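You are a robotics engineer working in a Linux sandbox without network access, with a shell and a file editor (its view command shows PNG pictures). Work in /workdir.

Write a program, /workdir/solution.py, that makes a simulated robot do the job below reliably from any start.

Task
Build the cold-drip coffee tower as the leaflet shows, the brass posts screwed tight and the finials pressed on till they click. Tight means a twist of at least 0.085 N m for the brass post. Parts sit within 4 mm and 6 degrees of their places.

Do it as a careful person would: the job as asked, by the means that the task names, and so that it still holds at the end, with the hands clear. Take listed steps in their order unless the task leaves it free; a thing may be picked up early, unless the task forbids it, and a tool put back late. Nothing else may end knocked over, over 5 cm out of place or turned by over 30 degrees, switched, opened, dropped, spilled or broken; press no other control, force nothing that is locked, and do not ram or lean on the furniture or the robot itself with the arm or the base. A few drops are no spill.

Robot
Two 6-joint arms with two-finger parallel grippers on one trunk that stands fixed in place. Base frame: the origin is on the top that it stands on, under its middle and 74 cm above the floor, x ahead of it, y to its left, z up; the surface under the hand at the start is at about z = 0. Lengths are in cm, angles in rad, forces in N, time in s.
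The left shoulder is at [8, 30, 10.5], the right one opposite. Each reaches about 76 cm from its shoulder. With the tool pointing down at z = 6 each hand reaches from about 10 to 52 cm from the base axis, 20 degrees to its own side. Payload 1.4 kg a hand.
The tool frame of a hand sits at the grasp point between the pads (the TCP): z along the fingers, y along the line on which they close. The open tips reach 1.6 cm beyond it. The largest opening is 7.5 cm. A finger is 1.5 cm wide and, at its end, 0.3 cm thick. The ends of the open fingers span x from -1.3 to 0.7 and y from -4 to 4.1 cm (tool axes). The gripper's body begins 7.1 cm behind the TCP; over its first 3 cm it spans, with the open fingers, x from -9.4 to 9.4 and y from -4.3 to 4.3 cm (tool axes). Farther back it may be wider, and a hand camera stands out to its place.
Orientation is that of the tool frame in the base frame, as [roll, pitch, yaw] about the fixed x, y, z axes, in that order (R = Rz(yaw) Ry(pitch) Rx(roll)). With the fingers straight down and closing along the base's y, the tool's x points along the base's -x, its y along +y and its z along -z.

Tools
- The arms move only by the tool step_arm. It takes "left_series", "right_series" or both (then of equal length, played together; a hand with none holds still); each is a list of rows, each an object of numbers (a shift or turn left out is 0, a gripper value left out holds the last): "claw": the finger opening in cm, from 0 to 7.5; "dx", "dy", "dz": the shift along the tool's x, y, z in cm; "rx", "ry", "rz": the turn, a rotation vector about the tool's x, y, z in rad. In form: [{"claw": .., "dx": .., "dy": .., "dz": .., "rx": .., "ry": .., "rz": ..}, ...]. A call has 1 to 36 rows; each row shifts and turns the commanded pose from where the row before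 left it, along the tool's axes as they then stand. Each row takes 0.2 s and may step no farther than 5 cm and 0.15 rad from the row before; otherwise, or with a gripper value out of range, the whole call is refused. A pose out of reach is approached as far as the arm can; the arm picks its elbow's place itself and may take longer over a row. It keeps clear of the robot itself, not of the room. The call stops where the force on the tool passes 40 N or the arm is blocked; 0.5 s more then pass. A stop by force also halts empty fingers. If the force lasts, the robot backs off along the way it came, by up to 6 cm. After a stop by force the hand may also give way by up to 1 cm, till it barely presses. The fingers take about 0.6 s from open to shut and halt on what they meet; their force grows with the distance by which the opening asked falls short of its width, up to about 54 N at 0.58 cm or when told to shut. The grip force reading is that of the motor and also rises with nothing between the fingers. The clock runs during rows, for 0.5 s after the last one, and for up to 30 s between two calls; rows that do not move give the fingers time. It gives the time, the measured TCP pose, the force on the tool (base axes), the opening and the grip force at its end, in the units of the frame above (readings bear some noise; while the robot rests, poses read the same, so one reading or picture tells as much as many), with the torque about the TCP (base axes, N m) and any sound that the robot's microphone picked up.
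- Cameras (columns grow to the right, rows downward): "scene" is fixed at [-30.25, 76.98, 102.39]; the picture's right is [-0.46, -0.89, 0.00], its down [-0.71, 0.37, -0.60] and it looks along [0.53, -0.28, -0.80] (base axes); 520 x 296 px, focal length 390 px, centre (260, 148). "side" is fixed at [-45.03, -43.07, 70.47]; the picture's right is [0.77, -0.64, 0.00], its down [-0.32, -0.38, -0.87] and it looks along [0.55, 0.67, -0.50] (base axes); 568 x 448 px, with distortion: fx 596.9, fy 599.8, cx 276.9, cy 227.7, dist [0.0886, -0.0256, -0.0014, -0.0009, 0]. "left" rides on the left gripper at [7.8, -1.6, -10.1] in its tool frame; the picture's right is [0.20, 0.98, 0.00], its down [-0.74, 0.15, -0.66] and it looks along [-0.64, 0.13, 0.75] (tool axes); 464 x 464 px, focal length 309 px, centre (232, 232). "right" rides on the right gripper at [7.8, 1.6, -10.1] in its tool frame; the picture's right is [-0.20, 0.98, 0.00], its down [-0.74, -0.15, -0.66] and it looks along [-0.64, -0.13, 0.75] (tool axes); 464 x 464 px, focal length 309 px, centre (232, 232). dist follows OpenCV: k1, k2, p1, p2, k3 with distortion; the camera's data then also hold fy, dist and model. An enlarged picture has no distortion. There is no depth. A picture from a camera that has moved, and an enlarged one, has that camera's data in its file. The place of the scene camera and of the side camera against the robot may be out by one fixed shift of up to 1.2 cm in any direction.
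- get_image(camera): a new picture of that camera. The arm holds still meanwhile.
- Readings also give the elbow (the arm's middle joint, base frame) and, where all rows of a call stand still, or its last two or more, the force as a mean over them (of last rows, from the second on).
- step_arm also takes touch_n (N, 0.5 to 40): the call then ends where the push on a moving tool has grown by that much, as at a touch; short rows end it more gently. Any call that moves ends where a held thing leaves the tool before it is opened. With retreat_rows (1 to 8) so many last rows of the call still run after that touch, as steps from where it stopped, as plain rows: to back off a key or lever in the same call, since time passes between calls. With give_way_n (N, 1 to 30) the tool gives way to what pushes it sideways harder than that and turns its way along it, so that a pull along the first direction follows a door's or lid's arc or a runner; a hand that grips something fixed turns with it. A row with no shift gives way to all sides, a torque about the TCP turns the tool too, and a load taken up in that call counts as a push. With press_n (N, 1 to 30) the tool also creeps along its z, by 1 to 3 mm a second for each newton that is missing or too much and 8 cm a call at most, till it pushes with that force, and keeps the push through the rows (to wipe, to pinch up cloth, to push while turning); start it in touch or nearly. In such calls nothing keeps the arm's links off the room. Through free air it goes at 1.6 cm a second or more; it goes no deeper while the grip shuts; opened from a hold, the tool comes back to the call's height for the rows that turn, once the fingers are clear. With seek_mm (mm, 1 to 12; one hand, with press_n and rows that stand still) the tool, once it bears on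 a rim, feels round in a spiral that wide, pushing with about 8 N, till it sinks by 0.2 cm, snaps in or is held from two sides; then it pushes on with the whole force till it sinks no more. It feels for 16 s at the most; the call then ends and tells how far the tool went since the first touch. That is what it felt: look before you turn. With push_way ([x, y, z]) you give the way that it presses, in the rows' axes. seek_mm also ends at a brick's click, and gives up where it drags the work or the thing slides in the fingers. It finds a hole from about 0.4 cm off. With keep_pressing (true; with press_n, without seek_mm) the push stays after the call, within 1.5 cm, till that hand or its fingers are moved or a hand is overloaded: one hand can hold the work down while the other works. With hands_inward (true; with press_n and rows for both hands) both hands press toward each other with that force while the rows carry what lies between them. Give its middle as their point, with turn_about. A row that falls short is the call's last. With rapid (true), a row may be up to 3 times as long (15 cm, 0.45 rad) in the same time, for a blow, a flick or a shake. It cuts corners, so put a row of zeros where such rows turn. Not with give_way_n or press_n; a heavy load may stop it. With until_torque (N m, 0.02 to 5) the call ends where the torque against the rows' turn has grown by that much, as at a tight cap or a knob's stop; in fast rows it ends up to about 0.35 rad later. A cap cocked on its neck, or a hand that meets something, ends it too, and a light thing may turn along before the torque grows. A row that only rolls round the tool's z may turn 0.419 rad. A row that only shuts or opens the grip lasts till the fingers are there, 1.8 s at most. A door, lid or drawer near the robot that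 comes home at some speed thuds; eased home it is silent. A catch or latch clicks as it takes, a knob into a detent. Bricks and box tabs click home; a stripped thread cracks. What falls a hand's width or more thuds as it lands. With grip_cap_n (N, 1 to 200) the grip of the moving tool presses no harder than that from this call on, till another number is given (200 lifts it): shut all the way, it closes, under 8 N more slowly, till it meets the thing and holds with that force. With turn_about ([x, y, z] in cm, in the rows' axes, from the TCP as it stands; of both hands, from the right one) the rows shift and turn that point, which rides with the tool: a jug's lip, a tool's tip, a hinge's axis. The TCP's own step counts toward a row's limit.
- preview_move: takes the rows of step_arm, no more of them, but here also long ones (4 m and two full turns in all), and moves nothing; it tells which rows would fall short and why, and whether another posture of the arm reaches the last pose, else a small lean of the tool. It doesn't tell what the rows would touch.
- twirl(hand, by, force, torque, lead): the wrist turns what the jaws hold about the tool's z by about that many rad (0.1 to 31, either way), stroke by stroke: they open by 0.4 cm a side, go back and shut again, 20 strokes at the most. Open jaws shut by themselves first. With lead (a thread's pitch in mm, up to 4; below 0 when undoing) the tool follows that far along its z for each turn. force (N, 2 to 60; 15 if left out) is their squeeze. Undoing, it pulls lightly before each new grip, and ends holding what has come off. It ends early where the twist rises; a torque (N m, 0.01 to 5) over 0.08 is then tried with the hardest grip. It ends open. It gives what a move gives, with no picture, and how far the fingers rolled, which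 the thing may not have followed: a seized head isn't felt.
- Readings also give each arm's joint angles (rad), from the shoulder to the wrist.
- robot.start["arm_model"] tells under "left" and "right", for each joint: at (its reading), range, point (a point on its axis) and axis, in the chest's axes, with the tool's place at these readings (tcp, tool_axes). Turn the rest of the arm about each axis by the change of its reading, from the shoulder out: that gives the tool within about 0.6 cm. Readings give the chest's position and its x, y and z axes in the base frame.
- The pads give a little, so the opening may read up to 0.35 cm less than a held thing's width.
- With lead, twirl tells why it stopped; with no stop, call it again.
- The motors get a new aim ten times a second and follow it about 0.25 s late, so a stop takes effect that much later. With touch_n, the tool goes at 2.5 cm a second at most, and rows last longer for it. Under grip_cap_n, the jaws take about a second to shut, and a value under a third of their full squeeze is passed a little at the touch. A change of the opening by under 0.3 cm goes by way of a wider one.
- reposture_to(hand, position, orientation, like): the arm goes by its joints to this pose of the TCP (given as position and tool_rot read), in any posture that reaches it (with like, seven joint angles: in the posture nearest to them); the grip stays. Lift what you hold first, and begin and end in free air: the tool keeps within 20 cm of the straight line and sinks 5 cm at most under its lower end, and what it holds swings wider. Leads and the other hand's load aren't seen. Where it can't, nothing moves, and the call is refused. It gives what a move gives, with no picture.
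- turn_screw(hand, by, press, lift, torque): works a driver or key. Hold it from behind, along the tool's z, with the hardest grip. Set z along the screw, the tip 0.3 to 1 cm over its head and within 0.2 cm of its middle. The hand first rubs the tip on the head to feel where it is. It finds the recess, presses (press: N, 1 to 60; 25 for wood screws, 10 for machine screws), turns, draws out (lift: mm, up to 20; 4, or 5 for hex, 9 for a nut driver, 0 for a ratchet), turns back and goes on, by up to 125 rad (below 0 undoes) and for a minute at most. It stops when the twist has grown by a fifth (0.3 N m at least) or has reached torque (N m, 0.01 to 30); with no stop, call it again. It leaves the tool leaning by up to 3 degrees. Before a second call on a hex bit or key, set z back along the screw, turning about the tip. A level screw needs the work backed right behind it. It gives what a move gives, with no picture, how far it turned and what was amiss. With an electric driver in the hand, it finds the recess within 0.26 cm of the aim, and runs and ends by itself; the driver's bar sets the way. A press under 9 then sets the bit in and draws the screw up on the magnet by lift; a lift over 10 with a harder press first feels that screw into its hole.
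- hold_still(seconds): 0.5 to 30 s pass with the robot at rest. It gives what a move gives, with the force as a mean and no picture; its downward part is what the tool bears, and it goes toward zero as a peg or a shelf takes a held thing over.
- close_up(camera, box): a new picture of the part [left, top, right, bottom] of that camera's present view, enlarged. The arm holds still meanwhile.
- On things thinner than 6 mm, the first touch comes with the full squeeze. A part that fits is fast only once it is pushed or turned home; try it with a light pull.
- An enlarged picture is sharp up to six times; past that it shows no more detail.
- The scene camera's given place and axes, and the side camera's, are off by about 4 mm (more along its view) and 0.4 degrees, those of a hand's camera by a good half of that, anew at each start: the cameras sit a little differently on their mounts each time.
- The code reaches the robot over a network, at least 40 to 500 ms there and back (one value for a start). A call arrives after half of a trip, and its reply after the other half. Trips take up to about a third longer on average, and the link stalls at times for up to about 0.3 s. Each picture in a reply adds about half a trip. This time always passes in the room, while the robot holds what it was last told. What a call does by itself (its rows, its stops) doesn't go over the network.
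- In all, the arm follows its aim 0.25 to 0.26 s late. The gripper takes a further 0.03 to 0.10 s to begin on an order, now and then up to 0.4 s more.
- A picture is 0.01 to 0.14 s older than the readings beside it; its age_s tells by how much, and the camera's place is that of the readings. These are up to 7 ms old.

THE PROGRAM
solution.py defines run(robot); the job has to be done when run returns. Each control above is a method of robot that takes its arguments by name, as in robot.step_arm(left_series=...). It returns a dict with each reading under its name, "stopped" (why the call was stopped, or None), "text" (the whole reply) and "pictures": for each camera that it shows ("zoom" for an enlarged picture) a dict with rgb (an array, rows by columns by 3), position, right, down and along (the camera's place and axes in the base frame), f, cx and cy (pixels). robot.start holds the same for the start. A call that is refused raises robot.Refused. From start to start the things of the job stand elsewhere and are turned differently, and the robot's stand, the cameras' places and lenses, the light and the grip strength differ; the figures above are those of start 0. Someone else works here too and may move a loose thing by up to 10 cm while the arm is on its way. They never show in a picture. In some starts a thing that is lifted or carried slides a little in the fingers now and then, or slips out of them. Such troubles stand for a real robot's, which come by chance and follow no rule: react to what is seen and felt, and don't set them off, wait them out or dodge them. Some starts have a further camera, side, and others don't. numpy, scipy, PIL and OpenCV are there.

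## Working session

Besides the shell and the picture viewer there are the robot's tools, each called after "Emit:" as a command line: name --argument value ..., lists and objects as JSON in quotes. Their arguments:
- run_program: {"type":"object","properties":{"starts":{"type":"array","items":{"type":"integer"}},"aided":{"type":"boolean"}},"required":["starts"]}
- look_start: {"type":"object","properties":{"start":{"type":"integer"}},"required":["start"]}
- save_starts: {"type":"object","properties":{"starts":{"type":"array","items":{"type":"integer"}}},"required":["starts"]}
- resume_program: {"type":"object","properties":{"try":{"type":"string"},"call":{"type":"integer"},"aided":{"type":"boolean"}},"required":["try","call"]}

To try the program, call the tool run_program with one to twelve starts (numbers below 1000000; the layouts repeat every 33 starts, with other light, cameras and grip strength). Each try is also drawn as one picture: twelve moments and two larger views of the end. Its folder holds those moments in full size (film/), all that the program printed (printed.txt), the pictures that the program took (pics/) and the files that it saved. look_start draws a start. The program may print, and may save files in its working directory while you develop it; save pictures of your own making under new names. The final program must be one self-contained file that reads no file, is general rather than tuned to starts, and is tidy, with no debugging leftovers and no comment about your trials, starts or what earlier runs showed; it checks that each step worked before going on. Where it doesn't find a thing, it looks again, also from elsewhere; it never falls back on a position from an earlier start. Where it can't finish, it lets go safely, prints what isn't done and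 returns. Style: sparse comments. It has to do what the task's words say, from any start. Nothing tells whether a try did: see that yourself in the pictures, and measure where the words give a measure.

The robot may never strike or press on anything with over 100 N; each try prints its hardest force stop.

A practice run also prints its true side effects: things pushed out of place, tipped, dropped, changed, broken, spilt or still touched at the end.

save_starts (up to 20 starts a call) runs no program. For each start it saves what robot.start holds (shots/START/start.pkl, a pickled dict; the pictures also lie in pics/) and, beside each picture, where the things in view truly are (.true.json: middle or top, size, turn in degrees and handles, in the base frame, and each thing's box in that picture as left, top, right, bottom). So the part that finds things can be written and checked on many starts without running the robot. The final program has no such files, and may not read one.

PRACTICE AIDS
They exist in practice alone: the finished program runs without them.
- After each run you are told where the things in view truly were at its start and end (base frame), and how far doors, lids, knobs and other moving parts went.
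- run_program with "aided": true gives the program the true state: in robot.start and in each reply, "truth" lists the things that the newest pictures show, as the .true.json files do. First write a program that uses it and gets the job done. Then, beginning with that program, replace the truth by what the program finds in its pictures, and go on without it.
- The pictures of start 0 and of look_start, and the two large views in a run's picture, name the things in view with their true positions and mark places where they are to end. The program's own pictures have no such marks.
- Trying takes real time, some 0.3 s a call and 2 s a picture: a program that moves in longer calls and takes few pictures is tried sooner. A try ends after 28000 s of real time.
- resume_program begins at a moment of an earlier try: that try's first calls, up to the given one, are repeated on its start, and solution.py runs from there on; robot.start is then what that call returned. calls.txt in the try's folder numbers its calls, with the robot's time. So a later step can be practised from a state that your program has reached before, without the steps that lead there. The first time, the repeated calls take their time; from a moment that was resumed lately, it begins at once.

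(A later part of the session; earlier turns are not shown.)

```bash
cd /workdir && sed -n 330,660p src/f_bench.py
```

```text
            return {}
        for line in lines:
            if line.quality > line.part.least() + 0.13 and line.part.ray is not None and norm(unit(line.ray) - line.part.ray) > 0.2:
                self.trust(line.part)
            elif line.part.matched and line.part.ray is None:
                line.part.trusted = line.part.pose()
        for line in plain:
            if line.part.state == 'loose' and coarseness[line.part] < 0.2:
                line.part.doubts = 0 if line.part.matched else line.part.doubts + 1
        if any(part.matched for part in self.in_rack):
            for part in self.in_rack:
                part.doubts = 0
        wanted = [part for part in self.parts if part.state == 'missing' or any(line.part is part for line in plain) and part.doubts]
        if wanted:
            self.discover(name, picture, wanted, blocks)
        for part in self.known():
            if part.state == 'loose' and part.doubts > 1:
                self.lose(part)
            elif part.matched and part.kind in BOLTED and not part.parent and not any(other.parent is part for other in known):
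                self.find_turn(picture, part, blocks)
            elif part.matched and part.tumbled and part.state == 'loose' and not part.way:
                self.find_ends(picture, part, blocks)
            elif part.matched and part.kind in ALIKE and part.state == 'loose':
                self.identify(picture, part, blocks)
        self.separate()
        return {line.part: line for line in lines}

    def separate(self):
        """Of two parts that seem to be in one another, drops the one that is less sure."""
        parts = [part for part in self.known() if part.state == 'built' or not part.way]
        parts.sort(key=lambda part: (part.state == 'built', part.ray is None, part.matched, RADIUS[part.kind], part in self.in_rack))
        for part, other in itertools.combinations(parts, 2):
            if part.state == 'loose' and part not in self.in_rack and other.overlaps(part.kind, part.pose()):
                self.decoys.append(part.position())
                part.trusted = part.trusted if part.handled or part.ray is not None else None
                self.lose(part)

    def notice_slide(self, picture, part, blocks):
        """Lets a held part have slid in the fingers if that fits the picture better."""
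        def suppose(move, share):
            self.est.x, self.est.P, part.local = x.copy(), P.copy(), move @ local
            part.loosen(share * SLIDE, at(PINCH))

        def fit(move, share):
            suppose(move, share)
            lines = track(self.est, [(picture, part)], self.known(), blocks)
            return sum(line.quality * min(len(line.uv) / (0.7 * expected + 1), 1) for line in lines)

        x, P, local, still = self.est.x, self.est.P, part.local, np.eye(4)
        expected = len(Outline(picture, part, self.all_but([part]), blocks).uv)
        options = [(fit(still, 0) + 0.1, still, 0), (fit(still, 1), still, 1)]
        suppose(still, 0)
        if options[0][0] < 0.85 and expected > 20:
            axis = np.cross(part.relative()[:3, 2], (0, 1, 0))
            sags = [about(PINCH, axis * angle * DEG) for angle in (-7, -3, 3, 7) if part.kind == 'deck']
            options += [(fit(move, 0.5) - 0.03, move, 0.5) for move in slides(picture, part, blocks) + sags]
        suppose(*max(options, key=lambda option: option[0])[1:])

    def trust(self, part):
        """Takes a part to be where it seems, and the room round it to be free."""
        part.ray, part.trusted = None, part.pose()
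        self.known_free += list(part.middle()[:2] + circle(max(RADIUS[part.kind], 4), 8))

    def doubt(self, part):
        if any(other.matched for other in self.in_rack):
            self.in_rack.pop(part, None)
        part.doubts += part.state == 'loose'
        if part.doubts > 1:
            self.lose(part)

    def sure_of(self, camera):
        J = camera.jacobian()[3:]
        return np.trace(J @ self.est.P @ J.T) < (1.5 * DEG) ** 2

    def lose(self, part):
        for member in self.in_rack if part in self.in_rack else [part]:
            member.state, member.doubts, member.sharpest, member.way = 'missing', 0, np.inf, None
            if member.lost():
                member.reset(None, member.trusted, np.zeros(6))
        self.unseen = np.maximum(self.unseen, 1 if part.lost() and part.ray is None else 0.3)

    def discover(self, name, picture, wanted, blocks):
        """Looks for these parts in a picture, and notes which spots of the table it shows."""
        eye, (uv, depth) = picture.camera.position(), picture.project(SPOTS)
        shown = picture.inside(uv, 12) & (depth > 5) & REACHED
        shown[shown] = unhidden(SPOTS[shown], eye, blocks, 1.0)
        tints = tint(picture.smooth[tuple(uv[shown].astype(int).T[::-1])])
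        tints = tints[(np.abs(tints[:, :2] - (0.08, -0.25)) < 0.15).all(1)]
        if len(tints) > 15:
            self.table[name] = np.median(tints, 0)
        if name not in self.table:
            return
        scan, found = Scan(picture, blocks, self.table[name]), []
        for finder in (self.find_rack, self.find_standing, self.find_dropped):
            found += finder(scan, [part for part in wanted if part not in found], blocks)
        for part in found:
            part.matched, part.doubts = True, 0
        if found:
            track(self.est, [(picture, part) for part in found], self.known(), blocks, search=False)
        self.unseen[shown] *= 0.6
        shown &= picture.inside(uv, 3 * picture.focal[0] / np.maximum(depth[:, None], 5))
        shown[shown] = unhidden(SPOTS[shown], eye, blocks, 2.5)
        for part, M in self.all_but([part for part in wanted if part not in found]):
            shown[shown] = ~hidden_by(part.kind, apply(inverse(M), SPOTS[shown]), apply(inverse(M), eye), -1.0)
        self.unseen[shown] *= np.interp(norm(SPOTS[shown] - eye, axis=1) / picture.focal[0], (0.15, 0.3), (0.12, 1))

    def all_but(self, parts):
        return [(part, part.pose()) for part in self.known() if part not in parts]

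    def find_rack(self, scan, wanted, blocks):
        racked = [part for part in self.in_rack if part in wanted]
        members = [self.in_rack[part] for part in racked]
        for M in scan.rack_poses(members) if racked else []:
            lines, M = trial(scan.picture, M, members, self.all_but(wanted), blocks, spread(1.5, 0.03, 0.3, 5))
            if sum(line.quality > 0.6 for line in lines) >= max(0.55 * len(members), 1):
                self.rack.reset(None, M, spread(3, 0.03, 0.2, 5))
                self.rack.state = 'loose'
                for part in racked:
                    part.reset(self.rack, at(self.in_rack[part][1]), spread(0.08, 0.04, 0.6, 0))
                    part.state, part.ray = 'loose', unit(part.middle() - scan.picture.camera.position())
                    if len(racked) > 2:
                        self.trust(part)
                return racked
        return []

    def find_standing(self, scan, wanted, blocks):
        guesses, singles = [], [part for part in wanted if part not in self.in_rack]
        for kind in {kind for part in singles for kind in ALIKE.get(part.kind, [part.kind])}:
            handled = any(part.handled for part in singles if part.kind == kind)
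            poses, sigma = standing(STANDS_AT.get(kind, 0) / (1 + handled)), spread(1.5, 0.6 if handled else 0.03, 0.3, 0)
            guesses += [(kind, sigma, *peak) for peak in peaks(scan.scores(kind, poses), poses, 7 if kind == 'finial' else 4)]
        return self.adopt(scan.picture, guesses, wanted, blocks)

    def find_dropped(self, scan, wanted, blocks):
        flat = [part for part in self.known() + [self.rack] if part.kind in PROPS and part.state in ('loose', 'built')]
        props = np.array([(*apply(part.pose(), (x, y, 0))[:2], r, part.position()[2] + top) for part in flat
                          for x, y, _, top, r, *_ in SHAPES[part.kind] if r > 3 and part.position()[2] < 3] + [(0, 0, 0, 0)])
        guesses = []
        for part in wanted:
            if part.trusted is not None and part not in self.in_rack and (part.lost() or part.fallen()):
                kind, cells = part.kind, REACHED & (norm((SPOTS - part.middle())[:, :2], axis=1) < 32)
                for poses in tumbled(kind) + [standing(0)] * (part.handled and kind != 'deck'):
                    seen = peaks(scan.scores(kind, poses, cells), poses, 8)
                    found = [(score, M) for score, M in seen if norm(rested(kind, M, props) - M) < 0.9]
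                    found += [pair for _, M in seen if part.handled for pair in scan.propped(kind, M, props)]
                    found += [pair for top in self.ledges(part) for pair in scan.on_deck(kind, poses, top)]
                    guesses += [(kind, spread(1.5, 0.4, 3, 6), *pair) for pair in found]
                if part.handled and self.seat.kind == kind and norm((self.seat.point() - part.middle())[:2]) < 8:
                    guesses.append((kind, spread(0.4, 0.4, 3, 0), *scan.best_near(kind, self.seat.pose(), 1)))
        return self.adopt(scan.picture, guesses, wanted, blocks)

    def ledges(self, part):
        """The top of the tower's highest deck, if the part may have fallen on it."""
        tops = [deck.position() + UP for deck in self.parts if deck.kind == 'deck' and deck.state == 'built']
        return sorted((top for top in tops if part.handled and norm((top - part.middle())[:2]) < 15), key=lambda top: -top[2])[:1]

    def adopt(self, picture, guesses, wanted, blocks):
        """Gives the (kind, uncertainty, score, pose) guesses that hold up to wanted parts. Returns those parts."""
        def fitted(kind, M, sigma):
            others = [(part, N) for part, N in self.all_but(wanted) if part.kind not in GLASSES or norm((N - M)[:3, 3]) > 2.5]
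            lines, M = trial(picture, M, [(kind, (0, 0, 0))], others, blocks, sigma)
            return sum(line.quality for line in lines if len(line.uv) > 0.55 * line.whole), M

        sightings, found = [], []
        for kind, sigma, score, peak in guesses:
            quality, M = fitted(kind, peak, sigma)
            quality -= 0.08 * min(sum(norm(M[:3, 3] - decoy) < 2 for decoy in self.decoys), 2)
            if quality > 0.58 and quality + score > 1.13 or quality > 0.68 and lies(M):
                sightings.append((quality + score + (kind in BOLTED), kind, M, sigma))
        for _, kind, M, sigma in sorted(sightings, key=lambda sighting: -sighting[0]):
            fitting = [part for part in wanted if part not in self.in_rack and kind in ALIKE.get(part.kind, [part.kind])]
            taken = any(part.overlaps(kind, M) for part in self.known() if part not in wanted)
            if fitting and not taken and fitted(kind, M, sigma)[0]:
                part = min(fitting, key=lambda part: norm((part.pose() - M)[:2, 3]) if part.lost() or part.doubts else 12 + (part.kind != kind))
                if part.state == 'missing' or norm((part.pose() - M)[:2, 3]) < 15:
                    part.reset(None, M @ at((0, 0, 0), yaw_of(part.pose())), sigma * [2, 2, 1, 1, 1, 1])
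                    part.state, part.sharpest, part.fits, part.way = 'loose', np.inf, {kind: 1e-3}, None
                    part.ray, part.tumbled = unit(part.middle() - picture.camera.position()), part.handled or lies(M)
                    self.relabel(part)
                    found.append(part)
                    wanted = [other for other in wanted if other is not part]
        return found

    def find_turn(self, picture, part, blocks):
        """Corrects the turn of the bare base by its studs, or that of a deck by its holes."""
        coarseness, base = picture.coarseness(part.middle()), part is self.base
        if coarseness > (0.2 if base else min(0.2, 0.8 * part.sharpest)):
            return
        if (yaw := bolt_yaw(picture, part, self.all_but([part]), blocks)) is not None:
            turn = wrap(yaw - yaw_of(part.pose()), 120 * DEG)
            if part.sharpest == np.inf or abs(turn) > (1.6 if base else 3) * DEG:
                part.reset(None, part.pose() @ at((0, 0, 0), turn), spread(1, 0.03, 0.3, 0.8 if base else 2.5))
                track(self.est, [(picture, part)], self.known(), blocks, search=False)
            part.sharpest = min(part.sharpest, max(coarseness, 0.06))

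    def find_ends(self, picture, part, blocks):
        """Turns a part that has tumbled end for end if it fits the picture better so."""
        def fitted(N):
            lines, N = trial(picture, N, [(part.kind, (0, 0, 0))], self.all_but([part]), blocks, sigma)
            return sum(line.quality for line in lines if len(line.uv) > 0.7 * line.whole), N

        def turned(share):
            return about(apply(M, UP * HEIGHT[part.kind] * share), np.pi * (M[:3, 0] if on_end(M) else unit(UP - M[2, 2] * M[:3, 2]))) @ M

        M, sigma = part.pose(), spread(1, 0.3, 2, 3)
        turnable = part.kind in GLASSES + CAPS if on_end(M) else LYING.get(part.kind) == 90 * DEG
        if not turnable or picture.coarseness(part.middle()) > 0.13 or not (present := fitted(M)[0]):
            return
        if part.kind != 'beaker':
            quality, N = max(map(fitted, map(turned, [0.5] if on_end(M) else [0.39, 0.5, 0.61])), key=lambda pair: pair[0])
            if quality > present + 0.06:
                part.reset(None, N, sigma)
        elif on_end(M) and floor_shows(picture, part.middle(), blocks) == lies(M):
            part.reset(None, turned(0.5), sigma)

    def identify(self, picture, part, blocks):
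        """Tells parts that look alike apart, in the sharpest picture so far."""
        coarseness, others = max(picture.coarseness(part.middle()), 0.06), self.all_but([part])
        if coarseness > 0.8 * part.sharpest:
            return
        fits = {kind: trial(picture, part.pose(), [(kind, (0, 0, 0))], others, blocks)[0] for kind in ALIKE[part.kind]}
        if all(lines and len(lines[0].uv) > 0.7 * lines[0].whole for lines in fits.values()):
            part.sharpest, part.fits = coarseness, {kind: lines[0].quality / coarseness for kind, lines in fits.items()}
            self.relabel(part)

    def relabel(self, part):
        family = [other for other in self.parts if other.kind in ALIKE.get(part.kind, ()) and other.state in ('loose', 'missing')]
        kinds = [other.kind for other in family]
        gains = [[other.fits.get(kind, 0) for kind in kinds] for other in family]
        for other, k in zip(family, linear_sum_assignment(gains, maximize=True)[1] if family else []):
            if other.kind != kinds[k]:
                other.kind = kinds[k]
                other.loosen(spread(0.5, 0, 0, 0))

    def likely(self):
        """How likely a missing part is at each spot of the table."""
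        def near(parts, reach):
            around = np.array([part.position()[:2] for part in parts] or [(35, 0)])
            weights = REACHED * (np.exp(-(norm(SPOTS[:, None, :2] - around, axis=2).min(1) / reach) ** 2) + 0.01)
            return weights / weights.sum()

        weights = sum(near([part], 14) if part.lost() else near(self.known(), 22) for part in self.missing() or [self.base])
        for part in self.known():
            weights *= norm((SPOTS - part.position())[:, :2], axis=1) > RADIUS[part.kind] + 2 * (part in self.in_rack) + 1
        return 200 * weights * self.unseen

    def peek(self, arms, points, weights, farthest=60, ray=None):
        """Takes a hand's camera to where it sees most of the weighted points, though not along the ray, and looks."""
        def gain(arm, space, q, blocks):
            frames = space.frames(q)
            C = frames[6] @ self.cameras[arm.side].relative()
            uv, depth = self.views[arm.side].project(points, C)
            distance = norm(points - C[:3, 3], axis=1)
            shown = self.views[arm.side].inside(uv, 30) & (depth > 13) & (distance < farthest)
            if ray is not None:
                shown &= norm(unit(points - C[:3, 3]) - ray, axis=1) > 0.3
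            if blocks is None:
                shown &= uv[:, 1] < 0.62 * self.views[arm.side].size[1]
            else:
                shown[shown] = unhidden(points[shown], C[:3, 3], arm_blocks(arm.side, frames, widths[arm]) + blocks, 0.6)
            return weights[shown] @ (1.4 - distance[shown] / farthest) / (1 + 0.1 * travel(q, arm.q))

        choices, ground, weights = [], self.ground(), np.ones(len(points)) if weights is None else weights
        high, widths = np.clip(points[:, 2].mean() / 25, 0, 1), {arm: arm.width if arm.load else OPEN for arm in arms}
        for arm in arms:
            space, goals = self.space(arm), []
            for a, r, z, turn, lean in self.rng.uniform((-2, 17, 12, -1.4, -0.1), (2, 36, 30 + 14 * high, 1.4, 0.6 + high / 2), (500, 5)):
                goals.append(space.aim(hand_pose(arm.foot * [1, 1, 0] + rz(a) @ (r, 0, z), a + turn, lean)))
            goals = sorted((q for q in goals if q is not None), key=lambda q: -gain(arm, space, q, None))
            clear = itertools.islice((q for q in goals if space.clearance(q, widths[arm], None, ground) > ROOMY + 0.5), 8)
            blocks = self.other(arm).blocks() + [(block, np.eye(4)) for block in MAST]
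            choices += [(gain(arm, space, q, blocks), arm, q) for q in clear]
        for _, arm, q in sorted(choices, key=lambda choice: -choice[0])[:4]:
            try:
                self.go(arm, q, None if arm.load else OPEN)
            except Trouble:
                continue
            return self.look(arm)
        return {}

    def free_arms(self):
        return [arm for arm in self.arms.values() if not arm.load]

    def view(self, part, farthest, ray=None):
        return self.peek(self.free_arms(), apply(part.pose(), SURFACE[part.kind][::7]), None, farthest, ray)

    def verify(self, part):
        """Looks at a part that was seen only once from other directions, and drops it if it is not there."""
        for _ in range(2):
            if part.state == 'loose' and part.ray is not None:
                self.view(part, 60, part.ray)
        if part.state == 'loose' and part.ray is not None:
            self.decoys.append(part.position())
            self.lose(part)

    def search(self, done, patience=26):
        """Looks from one place after another till done(). Tells whether it came to that."""
        fixed = [name for name in self.cameras if name not in SIDES]
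        for attempt in range(patience + 1):
            for part in self.parts:
                self.verify(part)
            if done() or attempt == patience:
                return done()
            tops = [top for part in self.missing() for top in self.ledges(part)]
            if attempt % 6 == 4:
                self.overview(fixed[(attempt // 6 + 1) % len(fixed)], self.likely())
            elif tops and attempt % 3 == 0:
                self.peek(self.free_arms(), tops[0] + np.c_[circle(5, 12), np.ones(12)], self.rng.random(12) ** 3, 50)
            else:
                self.peek(self.free_arms(), SPOTS, self.likely())

    def survey(self):
        """Finds all the parts and learns the errors of both arms."""
        for arm in self.arms.values():
            self.play(arm, [arm.q - (0, 0.22, 0, 0, 0, 0)], claw=OPEN)
        for name in self.cameras:
            if name not in SIDES and len(self.known()) < 10:
                self.overview(name, REACHED * (SPOTS[:, 0] < 66))
        for arm in self.arms.values():
            self.look(arm)
        for _ in range(2):
            for arm in self.arms.values():
                known, spots = [part.middle() for part in self.known()], self.likely() * bool(self.missing())
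                self.peek([arm], np.vstack([SPOTS] + known), np.r_[spots, np.full(len(known), 0.3 if self.sure_of(arm) else 5)], 70)
        self.search(lambda: not self.missing(), 14)
```

```bash
cd /workdir && cat src/g_grip.py; sed -n 272,292p src/h_job.py
```

```text
# ---------------------------------------------------------------- grips and places

# the height of the fingertips over the part's bottom, and its width between them
GRIPS = {
    'brass': (6.4, 1.7), 'black': (6.4, 1.7), 'valve': (7.55, 0.98), 'finial': (0.45, 1.8), 'filter': (2.85, 1.08),
    'collar': (0.8, 5.6), 'spreader': (0.8, 4.8), 'lid': (0.8, 5.8), 'beaker': (6.2, 5.6), 'narrow': (3.7, 4.8),
    'wide': (4.3, 5.8), 'deck': (0.15, 5.2),
}
# heights over the seat: where the part enters something, where it is let go, where it is free; and how far the fingers open
SEATS = {
    'brass': ([0.82], 0, 6.7, 1.6), 'beaker': ([1.15], 0, 14.0, 0.9), 'collar': ([0.7], 0, 7.3, 0.9),
    'deck': ([2.6], 0, 4.6, 2.0), 'narrow': ([1.55], 0, 5.0, 1.6), 'filter': ([4.8], 0.8, 6.6, 0.6),
    'spreader': ([0.7], 0, 2.8, 1.4), 'black': ([1.6], 0, 6.0, 1.4), 'finial': ([1.2], 0.2, 3.3, 1.4),
    'wide': ([1.62], 0, 5.0, 1.4), 'valve': ([1.7], 0, 7.9, 1.4), 'lid': ([3.2, 0.7], 0, 4.8, 1.4),
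}
# how far from its bottom a lying part is held
WAISTS = {'brass': 6.2, 'black': 6.2, 'valve': 8.25, 'finial': 1.2, 'filter': 3.15, 'beaker': 4.6, 'narrow': 4.2, 'wide': 4.5,
          **dict.fromkeys(CAPS, 1.2)}
# how a part is taken: how far off its waist, at what skew, and how much wider than it the fingers open
PLAIN = (0.0, 0.0, 2.4)
TIPS = [(-0.6, 0, 1.6), (0.7, 0, 1.6)]
LEANS = np.array([-32, -24, -16, -8, 0, 4, 10, 16, 22, 28, 34, 40, 45, 50, 56]) * DEG
HEADINGS = np.arange(0, 360, 6) * DEG
HOVER, THREAD, TOUCH, LAG, TIGHT = 0.45, 0.33, 8, 0.4, 2.5
FIRM = 0.16  # N m: the twist that is asked for, and the joints' friction on top of it
# where a part is tried, one after the other: ahead of its seat, to the left of it, and turned
SHIFTS = np.array([(0, 0, 0), (0, 0, 0), (0.15, 0, 0.025), (-0.15, 0, -0.025), (0.08, 0.14, -0.025), (0.08, -0.14, 0.025),
                   (0.3, 0, 0), (-0.3, 0, 0)])
# how much too far ahead these appear in the fingers
BEYOND = {'narrow': 0.06, 'filter': 0.13, 'wide': 0.04, 'collar': -0.04, 'lid': -0.05}


def grip_of(kind, lean, side=0):
    """The tool's pose in the frame of the part. A deck is held by its rim and its middle hole, on either side."""
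    M = hand_pose((0, 0, 0), 0, lean)
    return at((-apply(M, PINCH)[0], 4.5 * side, GRIPS[kind][0] - apply(M, TIPS)[:, 2].min())) @ M


def grips_of(kind):
    if kind == 'deck':
        return [(lean, grip_of(kind, lean, side)) for lean in LEANS[LEANS >= 0] for side in (1, -1)]
    return [(lean, grip_of(kind, lean)) for lean in LEANS]


def lying_grips(kind):
    """The grips on a part that lies with its top ahead of the hand or behind it."""
    grips = []
    for lean, tilt in itertools.product(np.array([-44, -34, -20, 0, 20, 32, 42, 50]) * DEG, (LYING[kind], -LYING[kind])):
        rest, M = frame(ry(tilt), UP * lift_of(kind, abs(tilt))), hand_pose((0, 0, 0), 0, lean)
        x, _, z = apply(rest, UP * WAISTS[kind])
        if kind != 'filter' or -85 * DEG < lean + tilt < 125 * DEG:  # else the fingers meet its disc
            grips.append((lean, inverse(rest) @ at((x - apply(M, PINCH)[0], 0, max(0.4 * z, z - 1.2) - apply(M, TIPS)[:, 2].min())) @ M))
    return grips


def levelled(grip):
    return frame(rz(-heading_of(grip))) @ grip


class Place:
    """Where a part rests, given in a parent's frame, and the way up from there. A lying part's top points to yaw."""

    def __init__(self, kind, parent, offset, way=None, tilt=0.0, yaw=None, manner=PLAIN):
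        self.kind, self.parent, self.offset, self.tilt, self.yaw, self.manner = kind, parent, np.array(offset, float), tilt, yaw, manner
        self.entries, self.floor, self.top, gap = self.way = way or SEATS[kind]
        self.opening, self.plumb, self.lift = min(GRIPS[kind][1] + gap, OPEN), self.entries[0] + HOVER + 0.1, lift_of(kind, tilt)

    def pose(self):
        return (self.parent.pose() if self.parent else np.eye(4)) @ at(self.offset)

    def point(self):
        M = self.pose()
        return np.r_[apply(M, UP * (0 if self.tilt else self.entries[-1]))[:2], max(M[2, 3], self.lift)]

    def headings(self, grip, wanted):
        return wanted if self.yaw is None else np.array([self.yaw + np.pi * (levelled(grip)[0, 2] < 0)])

    def holding(self, point, heading, grip):
        """The pose of the tool that holds the part at that point."""
        grip = levelled(grip)
        return frame(rz(heading) @ ry(np.copysign(self.tilt, grip[0, 2])), point) @ grip

    def heights(self):
        stages = np.linspace(self.floor, self.plumb, int(self.plumb / 2) + 2), np.linspace(self.plumb, self.top, int(self.top / 2) + 2)
        return np.r_[stages[0], stages[1][1:]]


def open_way(kind, z=0.0, depth=0.3, gap=PLAIN[2]):
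    """The way up from a place that is not a seat."""
    return [depth], 0, max(CRUISE + ROOMY - z, HEIGHT[kind] - GRIPS[kind][0] + ROOMY), gap


def place_of(part, manner=PLAIN):
    (shift, skew, gap), M = manner, part.pose()
    if lies(M):
        N = about(apply(M, UP * (WAISTS[part.kind] + shift)), UP * skew) @ M @ at(UP * shift)
        way, yaw = open_way(part.kind, gap=gap), None if on_end(M) else np.arctan2(N[1, 2], N[0, 2])
        return Place(part.kind, part, apply(inverse(M), N[:3, 3]), way, np.pi if on_end(M) else tilt_of(M), yaw, manner)
    depth = 1.7 if RADIUS[part.kind] < 1 and M[2, 3] > 0.5 else 0.3
    return Place(part.kind, part, (0, 0, 0), part.way or open_way(part.kind, M[2, 3], depth, gap))


def awkward_places(part):
    """Further ways to take a part that is hemmed in or lies across the arm's reach."""
    shifts = (0, -2.5, 1.7) if part.fallen() and part.kind in ('brass', 'black') else (0,)
    skews = [] if not part.fallen() or part.kind in GLASSES + CAPS else [20] if HEIGHT[part.kind] < 5 else [20, 40]
    manners = [(0, 1.0), (0, PLAIN[2])] + [(side * skew * DEG, 0.8 + skew / 10) for skew in skews for side in (1, -1)]
    return [place_of(part, (shift, *manner)) for shift in shifts for manner in manners]


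class Station:
    """One way for a hand to hold a part at a place and to rise from it."""

    def __init__(self, space, place, heading, grip, point=None, whim=0.0):
        self.space, self.arm, self.place, self.grip, self.heights = space, space.arm, place, grip, place.heights()
        self.heading, self.point = place.headings(grip, [heading])[0], place.point() if point is None else point
        point, M = self.point, place.holding(self.point, self.heading, grip)
        self.way, self.cost = space.column(M, point, self.heights, place.plumb), np.inf
        if self.way:
            self.poses, self.top = [pose for pose, _ in self.way], self.way[-1][1]
            q = self.way[0][1]
            self.leeway = min(leeway(q) for height, (_, q) in zip(self.heights, self.way) if height <= place.plumb)
            self.flaws = (self.leeway < 0.08) + 2 * sum(any(travel(q, bad) < 0.25 for _, q in self.way) for bad in self.arm.refused)
            self.cost = (5 * max(0.2 - self.leeway, 0) + 0.25 * (q[4] ** 2 + q[5] ** 2) + (norm((point - self.arm.foot)[:2]) / 50) ** 2
                         + norm(rotvec(M[:3, :3].T @ self.poses[-1][:3, :3])) + TIGHT * self.flaws + whim
                         + np.abs(place.manner) @ (0.2, 2, 0))
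            if place.kind == 'finial' and place.way is SEATS['finial']:
                self.cost += 20 * max(0.06 - slack(pushing(q, space.frames(q), point, 18)), 0)

    def rooms(self):
        rooms = []
        for height, (_, q) in zip(self.heights, self.way or []):
            load = (self.place.kind, inverse(self.grip)) if height > self.place.plumb + 0.5 else None
            rooms.append(self.space.clearance(q, self.place.opening, load))
            if rooms[-1] < -0.1:
                break
        return np.array(rooms or [-1])

    def price(self):
        """The cost, with that of passing close to things."""
        least, short = self.rooms.min(), np.maximum(1.4 - self.rooms, 0) ** 2
        return self.cost + 2 * short.mean() + 2 * short.max() + TIGHT * (least < 0.3) if least > 0.05 else np.inf

    def pose_at(self, height):
        k = np.interp(height, self.heights, range(len(self.heights)))
        return between(self.poses[int(k)], self.poses[int(np.ceil(k))], k % 1)

    def tight(self):
        return self.flaws > 0 or self.rooms.min() < 0.3


def stations(space, place, grip, headings, whim):
    """Those that are in reach, by their number among the headings."""
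    point, headings = place.point(), place.headings(grip, headings)
    facing = (np.abs(wrap(headings - bearing(space.side, point))) < 2.3) & (norm(point - space.arm.foot) < 80)
    found = {k: Station(space, place, headings[k], grip, point, whim()) for k in np.flatnonzero(facing)}
    return {k: station for k, station in found.items() if station.way}


def best_of(group, limit=np.inf):
    """The station with the least price, if that is under the limit."""
    best = None
    for station in sorted(group, key=lambda station: station.cost):
        if station.cost < limit and station.price < limit:
            best, limit = station, station.price
    return best


def best_pair(options):
    """Of (extra cost, stations to take at, stations to set down at) options, the cheapest two stations, or None."""
    best, least = None, np.inf
    options = [(extra + min(s.cost for s in starts), extra, starts, ends) for extra, starts, ends in options if starts and ends]
    for bound, extra, starts, ends in sorted(options, key=lambda option: option[0] + min(s.cost for s in option[3])):
        end = best_of(ends, least - bound)
        start = end and best_of(starts, least - extra - end.price)
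        if start:
            best, least = (start, end), extra + start.price + end.price
    return best
            self.line_up(station, HOVER + 0.3, SHIFTS[0])
            self.lower(station, -0.05, SHIFTS[0])
        if place.kind == 'finial' and place.parent:
            self.press_home(arm)
        if arm.force[2] > TOUCH:
            self.follow(arm, [self.hold_pose(station, self.height_over(station) - 0.05)], step=0.5, free=False, rest=1)

    def set_down(self, station):
        arm, place, part = station.arm, station.place, station.arm.load
        self.approach(station)
        tower = [other for other, line in self.look(arm).items() if other.state == 'built' and len(line.uv) > 30]
        if place.parent and tower and not any(other.matched for other in tower):
            self.find_tower(arm)
            raise Trouble('the tower is not where it was')
        self.see_load(arm)
        station = Station(self.space(arm, spare=0.01), place, station.heading, inverse(part.relative()))
        if station.rooms.min() < -0.1 or place.parent and self.holds_badly(arm):
            raise Trouble(f'the {part.kind} has to be set down in another way')
        self.clicked = False
        try:
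            self.bring_down(station)
```

```bash
cd /workdir && cat src/a_geom.py
```

```text
"""Builds the cold-drip coffee tower.

Every part is a known solid of revolution. One Kalman filter holds the poses of the parts, the cameras and the
errors of both arms, and is corrected by matching the parts' outlines to edges in the pictures. Each part is
looked at, gripped, lined up by sight over its seat, set down by feel and checked. Lengths are in cm.
"""
import contextlib
import copy
import functools
import itertools

import cv2
import numpy as np
from numpy.linalg import norm
from scipy.linalg import block_diag
from scipy.optimize import linear_sum_assignment
from scipy.spatial import ConvexHull, KDTree
from scipy.spatial.transform import Rotation

DEG = np.pi / 180
UP = np.array([0.0, 0.0, 1.0])


# ---------------------------------------------------------------- rigid motions

def rot(vector):
    return cv2.Rodrigues(np.array(vector, float))[0]


def rotvec(R):
    return Rotation.from_matrix(R).as_rotvec()


def rx(a):
    c, s = np.cos(a), np.sin(a)
    return np.array([[1, 0, 0], [0, c, -s], [0, s, c]])


def ry(a):
    c, s = np.cos(a), np.sin(a)
    return np.array([[c, 0, s], [0, 1, 0], [-s, 0, c]])


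def rz(a):
    c, s = np.cos(a), np.sin(a)
    return np.array([[c, -s, 0], [s, c, 0], [0, 0, 1]])


def frame(R=np.eye(3), p=(0, 0, 0)):
    M = np.eye(4)
    M[:3, :3], M[:3, 3] = R, p
    return M


def at(p, yaw=0.0):
    return frame(rz(yaw), p)


def inverse(M):
    return frame(M[:3, :3].T, -M[:3, :3].T @ M[:3, 3])


def apply(M, X):
    return np.asarray(X, float) @ M[:3, :3].T + M[:3, 3]


def raised(M, height):
    return frame(M[:3, :3], M[:3, 3] + UP * height)


def about(point, vector):
    R = rot(vector)
    return frame(R, point - R @ point)


def between(A, B, u):
    return frame(A[:3, :3] @ rot(u * rotvec(A[:3, :3].T @ B[:3, :3])), A[:3, 3] + u * (B[:3, 3] - A[:3, 3]))


def skew(p):
    return np.array([[0, -p[2], p[1]], [p[2], 0, -p[0]], [-p[1], p[0], 0]])


def adjoint(M):
    """Carries a small motion (shift, turn) from the frame M to the frame that M is given in."""
    A = np.zeros((6, 6))
    A[:3, :3] = A[3:, 3:] = M[:3, :3]
    A[:3, 3:] = skew(M[:3, 3]) @ M[:3, :3]
    return A


def wrap(angle, period=2 * np.pi):
    return (angle + period / 2) % period - period / 2


def yaw_of(M):
    return np.arctan2(M[1, 0], M[0, 0])


def tilt_of(M):
    return np.arccos(np.clip(M[2, 2], -1, 1))


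def lies(M):
    return tilt_of(M) > 60 * DEG


def on_end(M):
    return abs(M[2, 2]) > 0.9


def unit(v):
    return v / (norm(v, axis=-1, keepdims=True) + 1e-12)


def circle(radius, count):
    a = np.arange(count) * 2 * np.pi / count
    return radius * np.c_[np.cos(a), np.sin(a)]


# ---------------------------------------------------------------- the arms

SIDES = {'left': 1, 'right': -1}
WRIST_TO_TOOL = np.array([[0, 0, 1.0], [0, 1, 0], [-1, 0, 0]])
TCP_OFFSET = np.array([4.4, 0, 16.63])
UPPER_ARM, FOREARM, WRIST = 26.4, np.array([24.5, 0, 6.0]), 7.4
LIMITS = np.array([[-2.58, 2.58], [-1.535, 2.059], [-1.535, 1.483], [-1.535, 1.535], [-1.535, 1.535], [-2.059, 2.059]])
OPEN, PINCH = 7.5, (-0.1, 0, 0.8)


def foot_of(side):
    return np.array([6, 30.0 * SIDES[side], 10.5])


def links(side, q):
    """The frames of the six joints and of the tool."""
    turns = (rz(q[0]), ry(q[1]), ry(q[2]), ry(q[3]), rz(q[4]), rx(q[5]), WRIST_TO_TOOL)
    shifts = (foot_of(side), (2, 0, 0), (0, 0, UPPER_ARM), FOREARM, (WRIST, 0, 0), (0, 0, 0), WRIST_TO_TOOL @ TCP_OFFSET)
    return list(itertools.accumulate(map(frame, turns, shifts), np.matmul))


def joint_twists(frames):
    axes = np.array([M[:3, k] for M, k in zip(frames, (2, 1, 1, 1, 2, 0))])
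    return np.c_[np.cross([M[:3, 3] for M in frames[:6]], axes), axes].T


def joints_for(side, M):
    """The joint angles that put the tool at M, or None."""
    w = M[:3, 3] - M[:3, :3] @ TCP_OFFSET - foot_of(side)
    swing = np.arctan2(w[1], w[0])
    N = rz(-swing) @ M[:3, :3] @ WRIST_TO_TOOL.T
    pitch = np.arctan2(-N[2, 0], N[0, 0])
    u, v = np.hypot(w[0], w[1]) - 2 - WRIST * np.cos(pitch), w[2] + WRIST * np.sin(pitch)
    d = np.hypot(u, v)
    c = (UPPER_ARM ** 2 + d * d - FOREARM @ FOREARM) / (2 * UPPER_ARM * d)
    if abs(c) > 1:
        return None
    shoulder = np.arctan2(u, v) - np.arccos(c)
    fore = np.arctan2(UPPER_ARM * np.cos(shoulder) - v, u - UPPER_ARM * np.sin(shoulder)) + np.arctan2(FOREARM[2], FOREARM[0])
    return np.array([swing, shoulder, fore - shoulder, pitch - fore, np.arcsin(np.clip(N[1, 0], -1, 1)),
                     np.arctan2(-N[1, 2], N[1, 1])])


def slack(q):
    return -1.0 if q is None else min((q - LIMITS[:, 0]).min(), (LIMITS[:, 1] - q).min())


def hand_pose(p, heading, lean):
    """The tool at p with its closing line level and its fingers leaning towards heading."""
    return frame(rz(heading) @ ry(np.pi / 2 - lean) @ WRIST_TO_TOOL, p)


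def heading_of(M):
    return np.arctan2(-M[0, 1], M[1, 1])


def bearing(side, p):
    return np.arctan2(*(np.asarray(p)[:2] - foot_of(side)[:2])[::-1])


class Block:
    """A convex piece of the robot or the room."""

    def __init__(self, corners):
        self.corners = np.array(corners, float)
        hull = ConvexHull(self.corners)
        self.corners, self.planes = self.corners[hull.vertices], np.unique(np.round(hull.equations, 5), axis=0)
        self.centre = (self.corners.min(0) + self.corners.max(0)) / 2
        self.radius = norm(self.corners - self.centre, axis=1).max()
        edges = np.vstack([np.linspace(*hull.points[face[[k, k - 1]]], 20) for face in hull.simplices for k in range(3)])
        self.samples = edges[np.unique(np.round(edges / 2.5), axis=0, return_index=True)[1]]

    def distance(self, X):
        return (X @ self.planes[:, :3].T + self.planes[:, 3]).max(1)

    def hides(self, X, eye, margin):
        a = X @ self.planes[:, :3].T + self.planes[:, 3] - margin
        b = self.planes[:, :3] @ eye + self.planes[:, 3] - margin
        if b.max() < 1:
            return np.zeros(len(X), bool)
        with np.errstate(all='ignore'):
            t = a / (a - b)
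        enter, leave = np.where(a > 0, t, 0).max(1), np.where(b > 0, t, 1).min(1)
        return (enter < leave) & ~((a > 0) & (b > 0)).any(1)


def box(x, y, z):
    return list(itertools.product(x, y, z))


def rod(a, b, radius):
    a, b = np.array(a, float), np.array(b, float)
    across = np.linalg.svd((b - a)[None])[2][1:]
    return [p + r for p in (a, b) for r in circle(radius * 1.05, 8) @ across]


def finger(sign):
    tip, waist, root = box((-0.6, 0.7), (0, 0.3), [1.6]), box((-3.2, 0.7), (0, 0.8), [-1.1]), box((-8.6, 0.7), (0.1, 2.7), [-6.3])
    return [Block(np.array(piece) * [1, sign, 1]) for piece in (tip + waist, waist + root)]


FINGERS = {1: finger(1), -1: finger(-1)}
PALM = [Block(box((-9.4, 1.0), (-4.8, 4.8), (-9.0, -6.3))), Block(rod((-4.4, 0, -9), (-4.4, 0, -20), 3.4))]
HAND_CAMERA = {side: [Block(box((7.3, 10.2), (-1.6 * s - 1.4, -1.6 * s + 1.4), (-12.7, -9.7))),
                      Block(rod((0, 0, -9), (8.7, -1.6 * s, -11.6), 0.9))] for side, s in SIDES.items()}
LINK_BLOCKS = [Block(rod((0, 0, -10.4), (0, 0, -9), 3.3) + rod((0.7, 0, -1), (1, 0, 3.6), 4.8)),
               Block(box((-3.6, 3.6), (-4.2, 4.2), (0, 30))),
               Block(box((-3.5, 8), (-4.2, 4.2), (-3.6, 8.5)) + box([27.5], (-3.6, 3.6), (2.8, 9.4))),
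               Block(box((-2, 11), (-4.2, 4.2), (-3.4, 3.6)) + box((3.5, 11), (-3.2, 3.2), [10]))]


def arm_blocks(side, frames, width):
    """The pieces of an arm, each with its frame."""
    tool = frames[6]
    pieces = [(block, tool @ at((0, sign * width / 2, 0))) for sign in (1, -1) for block in FINGERS[sign]]
    return pieces + [(block, tool) for block in PALM + HAND_CAMERA[side]] + list(zip(LINK_BLOCKS, frames))


MAST = [Block(rod((0, 0, 0), (0, 0, 9), 5.4)), Block(rod((1, 0, 8), (-16, 0, 55), 2.6)), Block(box((-19, -6), (-6, 6), (54, 68)))]


# ---------------------------------------------------------------- the parts

def solid(z0, z1, r0, r1=None, bore=0.0, edges='bts', xy=(0, 0)):
    """A frustum. Its edges that show: b bottom, t top, s sides, i top of the bore, j bottom of the bore."""
    return (*xy, z0, z1, r0, r0 if r1 is None else r1, bore, edges)


def post(shoulder, top):
    return [solid(0.02, shoulder, 0.84), solid(shoulder, top - 0.43, 0.396, edges='s'), solid(top - 0.43, top, 0.4, 0.23, edges='ts')]


def cap(radius, bore):
    return [solid(0, 0.7, radius - 0.515, radius - 0.33, bore=bore, edges='bs'), solid(0.7, 1.68, radius, bore=bore, edges='btsi')]


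def footed_glass(radius, foot, height):
    return [solid(0.06, 0.3, 1.772, 1.9, edges='b'), solid(0.3, foot, 1.9, edges='s'),
            solid(foot, height, radius, bore=radius - 0.25, edges='btsi')]


BOLTS = circle(5.5, 3)
RACK = [(kind, (x, y, 0.8)) for kind, y in (('brass', -2.8), ('black', 2.8)) for x in (-8.75, -3.25, 2.25)] + [('valve', (8.75, 0, 1.1))]
SHAPES = {
    'base': [solid(0, 1.21, 8.58, edges='b'), solid(1.21, 2.39, 8.58, bore=2.92, edges='btsi')]
    + [solid(2.4, 3.55, 0.29, edges='s', xy=xy) for xy in BOLTS],
    'deck': [solid(0, 1.0, 6.995, bore=2.01, edges='btsij')] + [solid(1.0, 1.0, 0.48, edges='t', xy=xy) for xy in BOLTS],
    'brass': post(9.2, 11.8),
    'black': post(8.8, 11.0),
    'valve': [solid(0, 1.7, 0.3, edges='s'), solid(1.7, 2.13, 0.888, edges='bt'), solid(2.15, 7.5, 0.26, edges='s'),
              solid(7.5, 9.0, 0.49, edges='bs'), solid(9.0, 9.4, 0.49, 0.3, edges='ts')],
    'finial': [solid(0, 1.55, 0.893, edges='bs'), solid(1.55, 2.2, 0.9, 0.51, edges='ts')],
    'beaker': [solid(0.17, 7.4, 2.797, bore=2.55, edges='btsi')],
    'narrow': footed_glass(2.39, 1.7, 6.6),
    'wide': footed_glass(2.894, 1.76, 7.2),
    'collar': cap(2.78, 1.2),
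    'spreader': cap(2.385, 0.3),
    'lid': cap(2.88, 0.735),
    'filter': [solid(0.09, 0.36, 1.98, edges='bt'), solid(0.36, 2.6, 0.296, edges='s'), solid(2.6, 3.7, 0.538)],
    'rack': [solid(0, 0.8, 3.4, xy=(x, y)) for x in (-8.75, -3.25, 2.25, 8.75) for y in (-2.8, 2.8)] + [solid(0.8, 2.8, 1.2, xy=(8.75, 0))],
}
GLASSES, CAPS = ('beaker', 'narrow', 'wide'), ('collar', 'spreader', 'lid')
HEIGHT = {kind: max(s[3] for s in shape) for kind, shape in SHAPES.items()}
RADIUS = {kind: max(s[4] for s in shape) for kind, shape in SHAPES.items()}
LYING = {'valve': 93.4 * DEG, 'filter': 113.2 * DEG, **dict.fromkeys(('brass', 'black', 'finial', *GLASSES), 90 * DEG),
         **dict.fromkeys(CAPS, np.pi)}


def lift_of(kind, tilt):
    """The height of a part's origin when it is tilted and touches the table."""
    return max(r * np.sin(tilt) - z * np.cos(tilt) for s in SHAPES[kind] for z, r in zip(s[2:4], s[4:6]))


def outline(kind, eye, focal, gap):
    """Points on the edges that a part shows to the eye (in its own frame), and the edges' directions there."""
    points, ways = [], []
    for x, y, z0, z1, r0, r1, bore, edges in SHAPES[kind]:
        d = eye - [x, y, (z0 + z1) / 2]
        per_cm, level = focal / norm(d) / gap, np.hypot(d[0], d[1])
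        for edge in edges:
            if edge == 's':
                cosine = ((r0 + r1) / 2 + (r1 - r0) / (z1 - z0) * d[2]) / level
                if abs(cosine) > 0.95:
                    continue
                count = int(np.clip((z1 - z0) * per_cm * level / norm(d), 1, 40))
                u = (np.arange(count)[:, None] + 0.5) / count * 0.9 + 0.05
                for a in np.arctan2(d[1], d[0]) + np.array([-1, 1]) * np.arccos(cosine):
                    low = np.array([x + r0 * np.cos(a), y + r0 * np.sin(a), z0])
                    way = np.array([x + r1 * np.cos(a), y + r1 * np.sin(a), z1]) - low
                    points.append(low + u * way)
                    ways.append(np.tile(unit(way), (count, 1)))
            else:
                r, z = {'b': (r0, z0), 't': (r1, z1), 'i': (bore, z1), 'j': (bore, z0)}[edge]
                ring = circle(1, int(np.clip(6.3 * r * per_cm, 6, 140)))
                points.append(np.c_[[x, y] + r * ring, np.full(len(ring), z)])
                ways.append(np.c_[-ring[:, 1], ring[:, 0], np.zeros(len(ring))])
    return np.vstack(points), np.vstack(ways)


def hidden_by(kind, X, eye, margin=0.03):
    """Which points the part hides from the eye (all in its own frame)."""
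    hidden, D = np.zeros(len(X), bool), eye - X
    for x, y, z0, z1, r0, r1, bore, _ in SHAPES[kind]:
        if z1 == z0:
            continue
        P, r = X[:, :2] - [x, y], min(r0, r1) - margin
        with np.errstate(all='ignore'):
            ta, tb = (z0 + margin - X[:, 2]) / D[:, 2], (z1 - margin - X[:, 2]) / D[:, 2]
            a, b = (D[:, :2] ** 2).sum(1), (P * D[:, :2]).sum(1)
            root = np.sqrt(b * b - a * ((P * P).sum(1) - r * r))
            enter = np.maximum(np.maximum(np.minimum(ta, tb), (-b - root) / a), 0)
            leave = np.minimum(np.minimum(np.maximum(ta, tb), (-b + root) / a), 1)
            through = enter < leave
            if bore:
                ends = [norm(P + D[:, :2] * t[:, None], axis=1) for t in (enter, leave)]
                through &= np.maximum(*ends) > bore + margin
        hidden |= through
    return hidden


def on_silhouette(kind, X, way, eye):
    aside = 0.15 * unit(np.cross(way, X - eye))
    return ~(hidden_by(kind, 2 * (X + aside) - eye, eye) & hidden_by(kind, 2 * (X - aside) - eye, eye))
```

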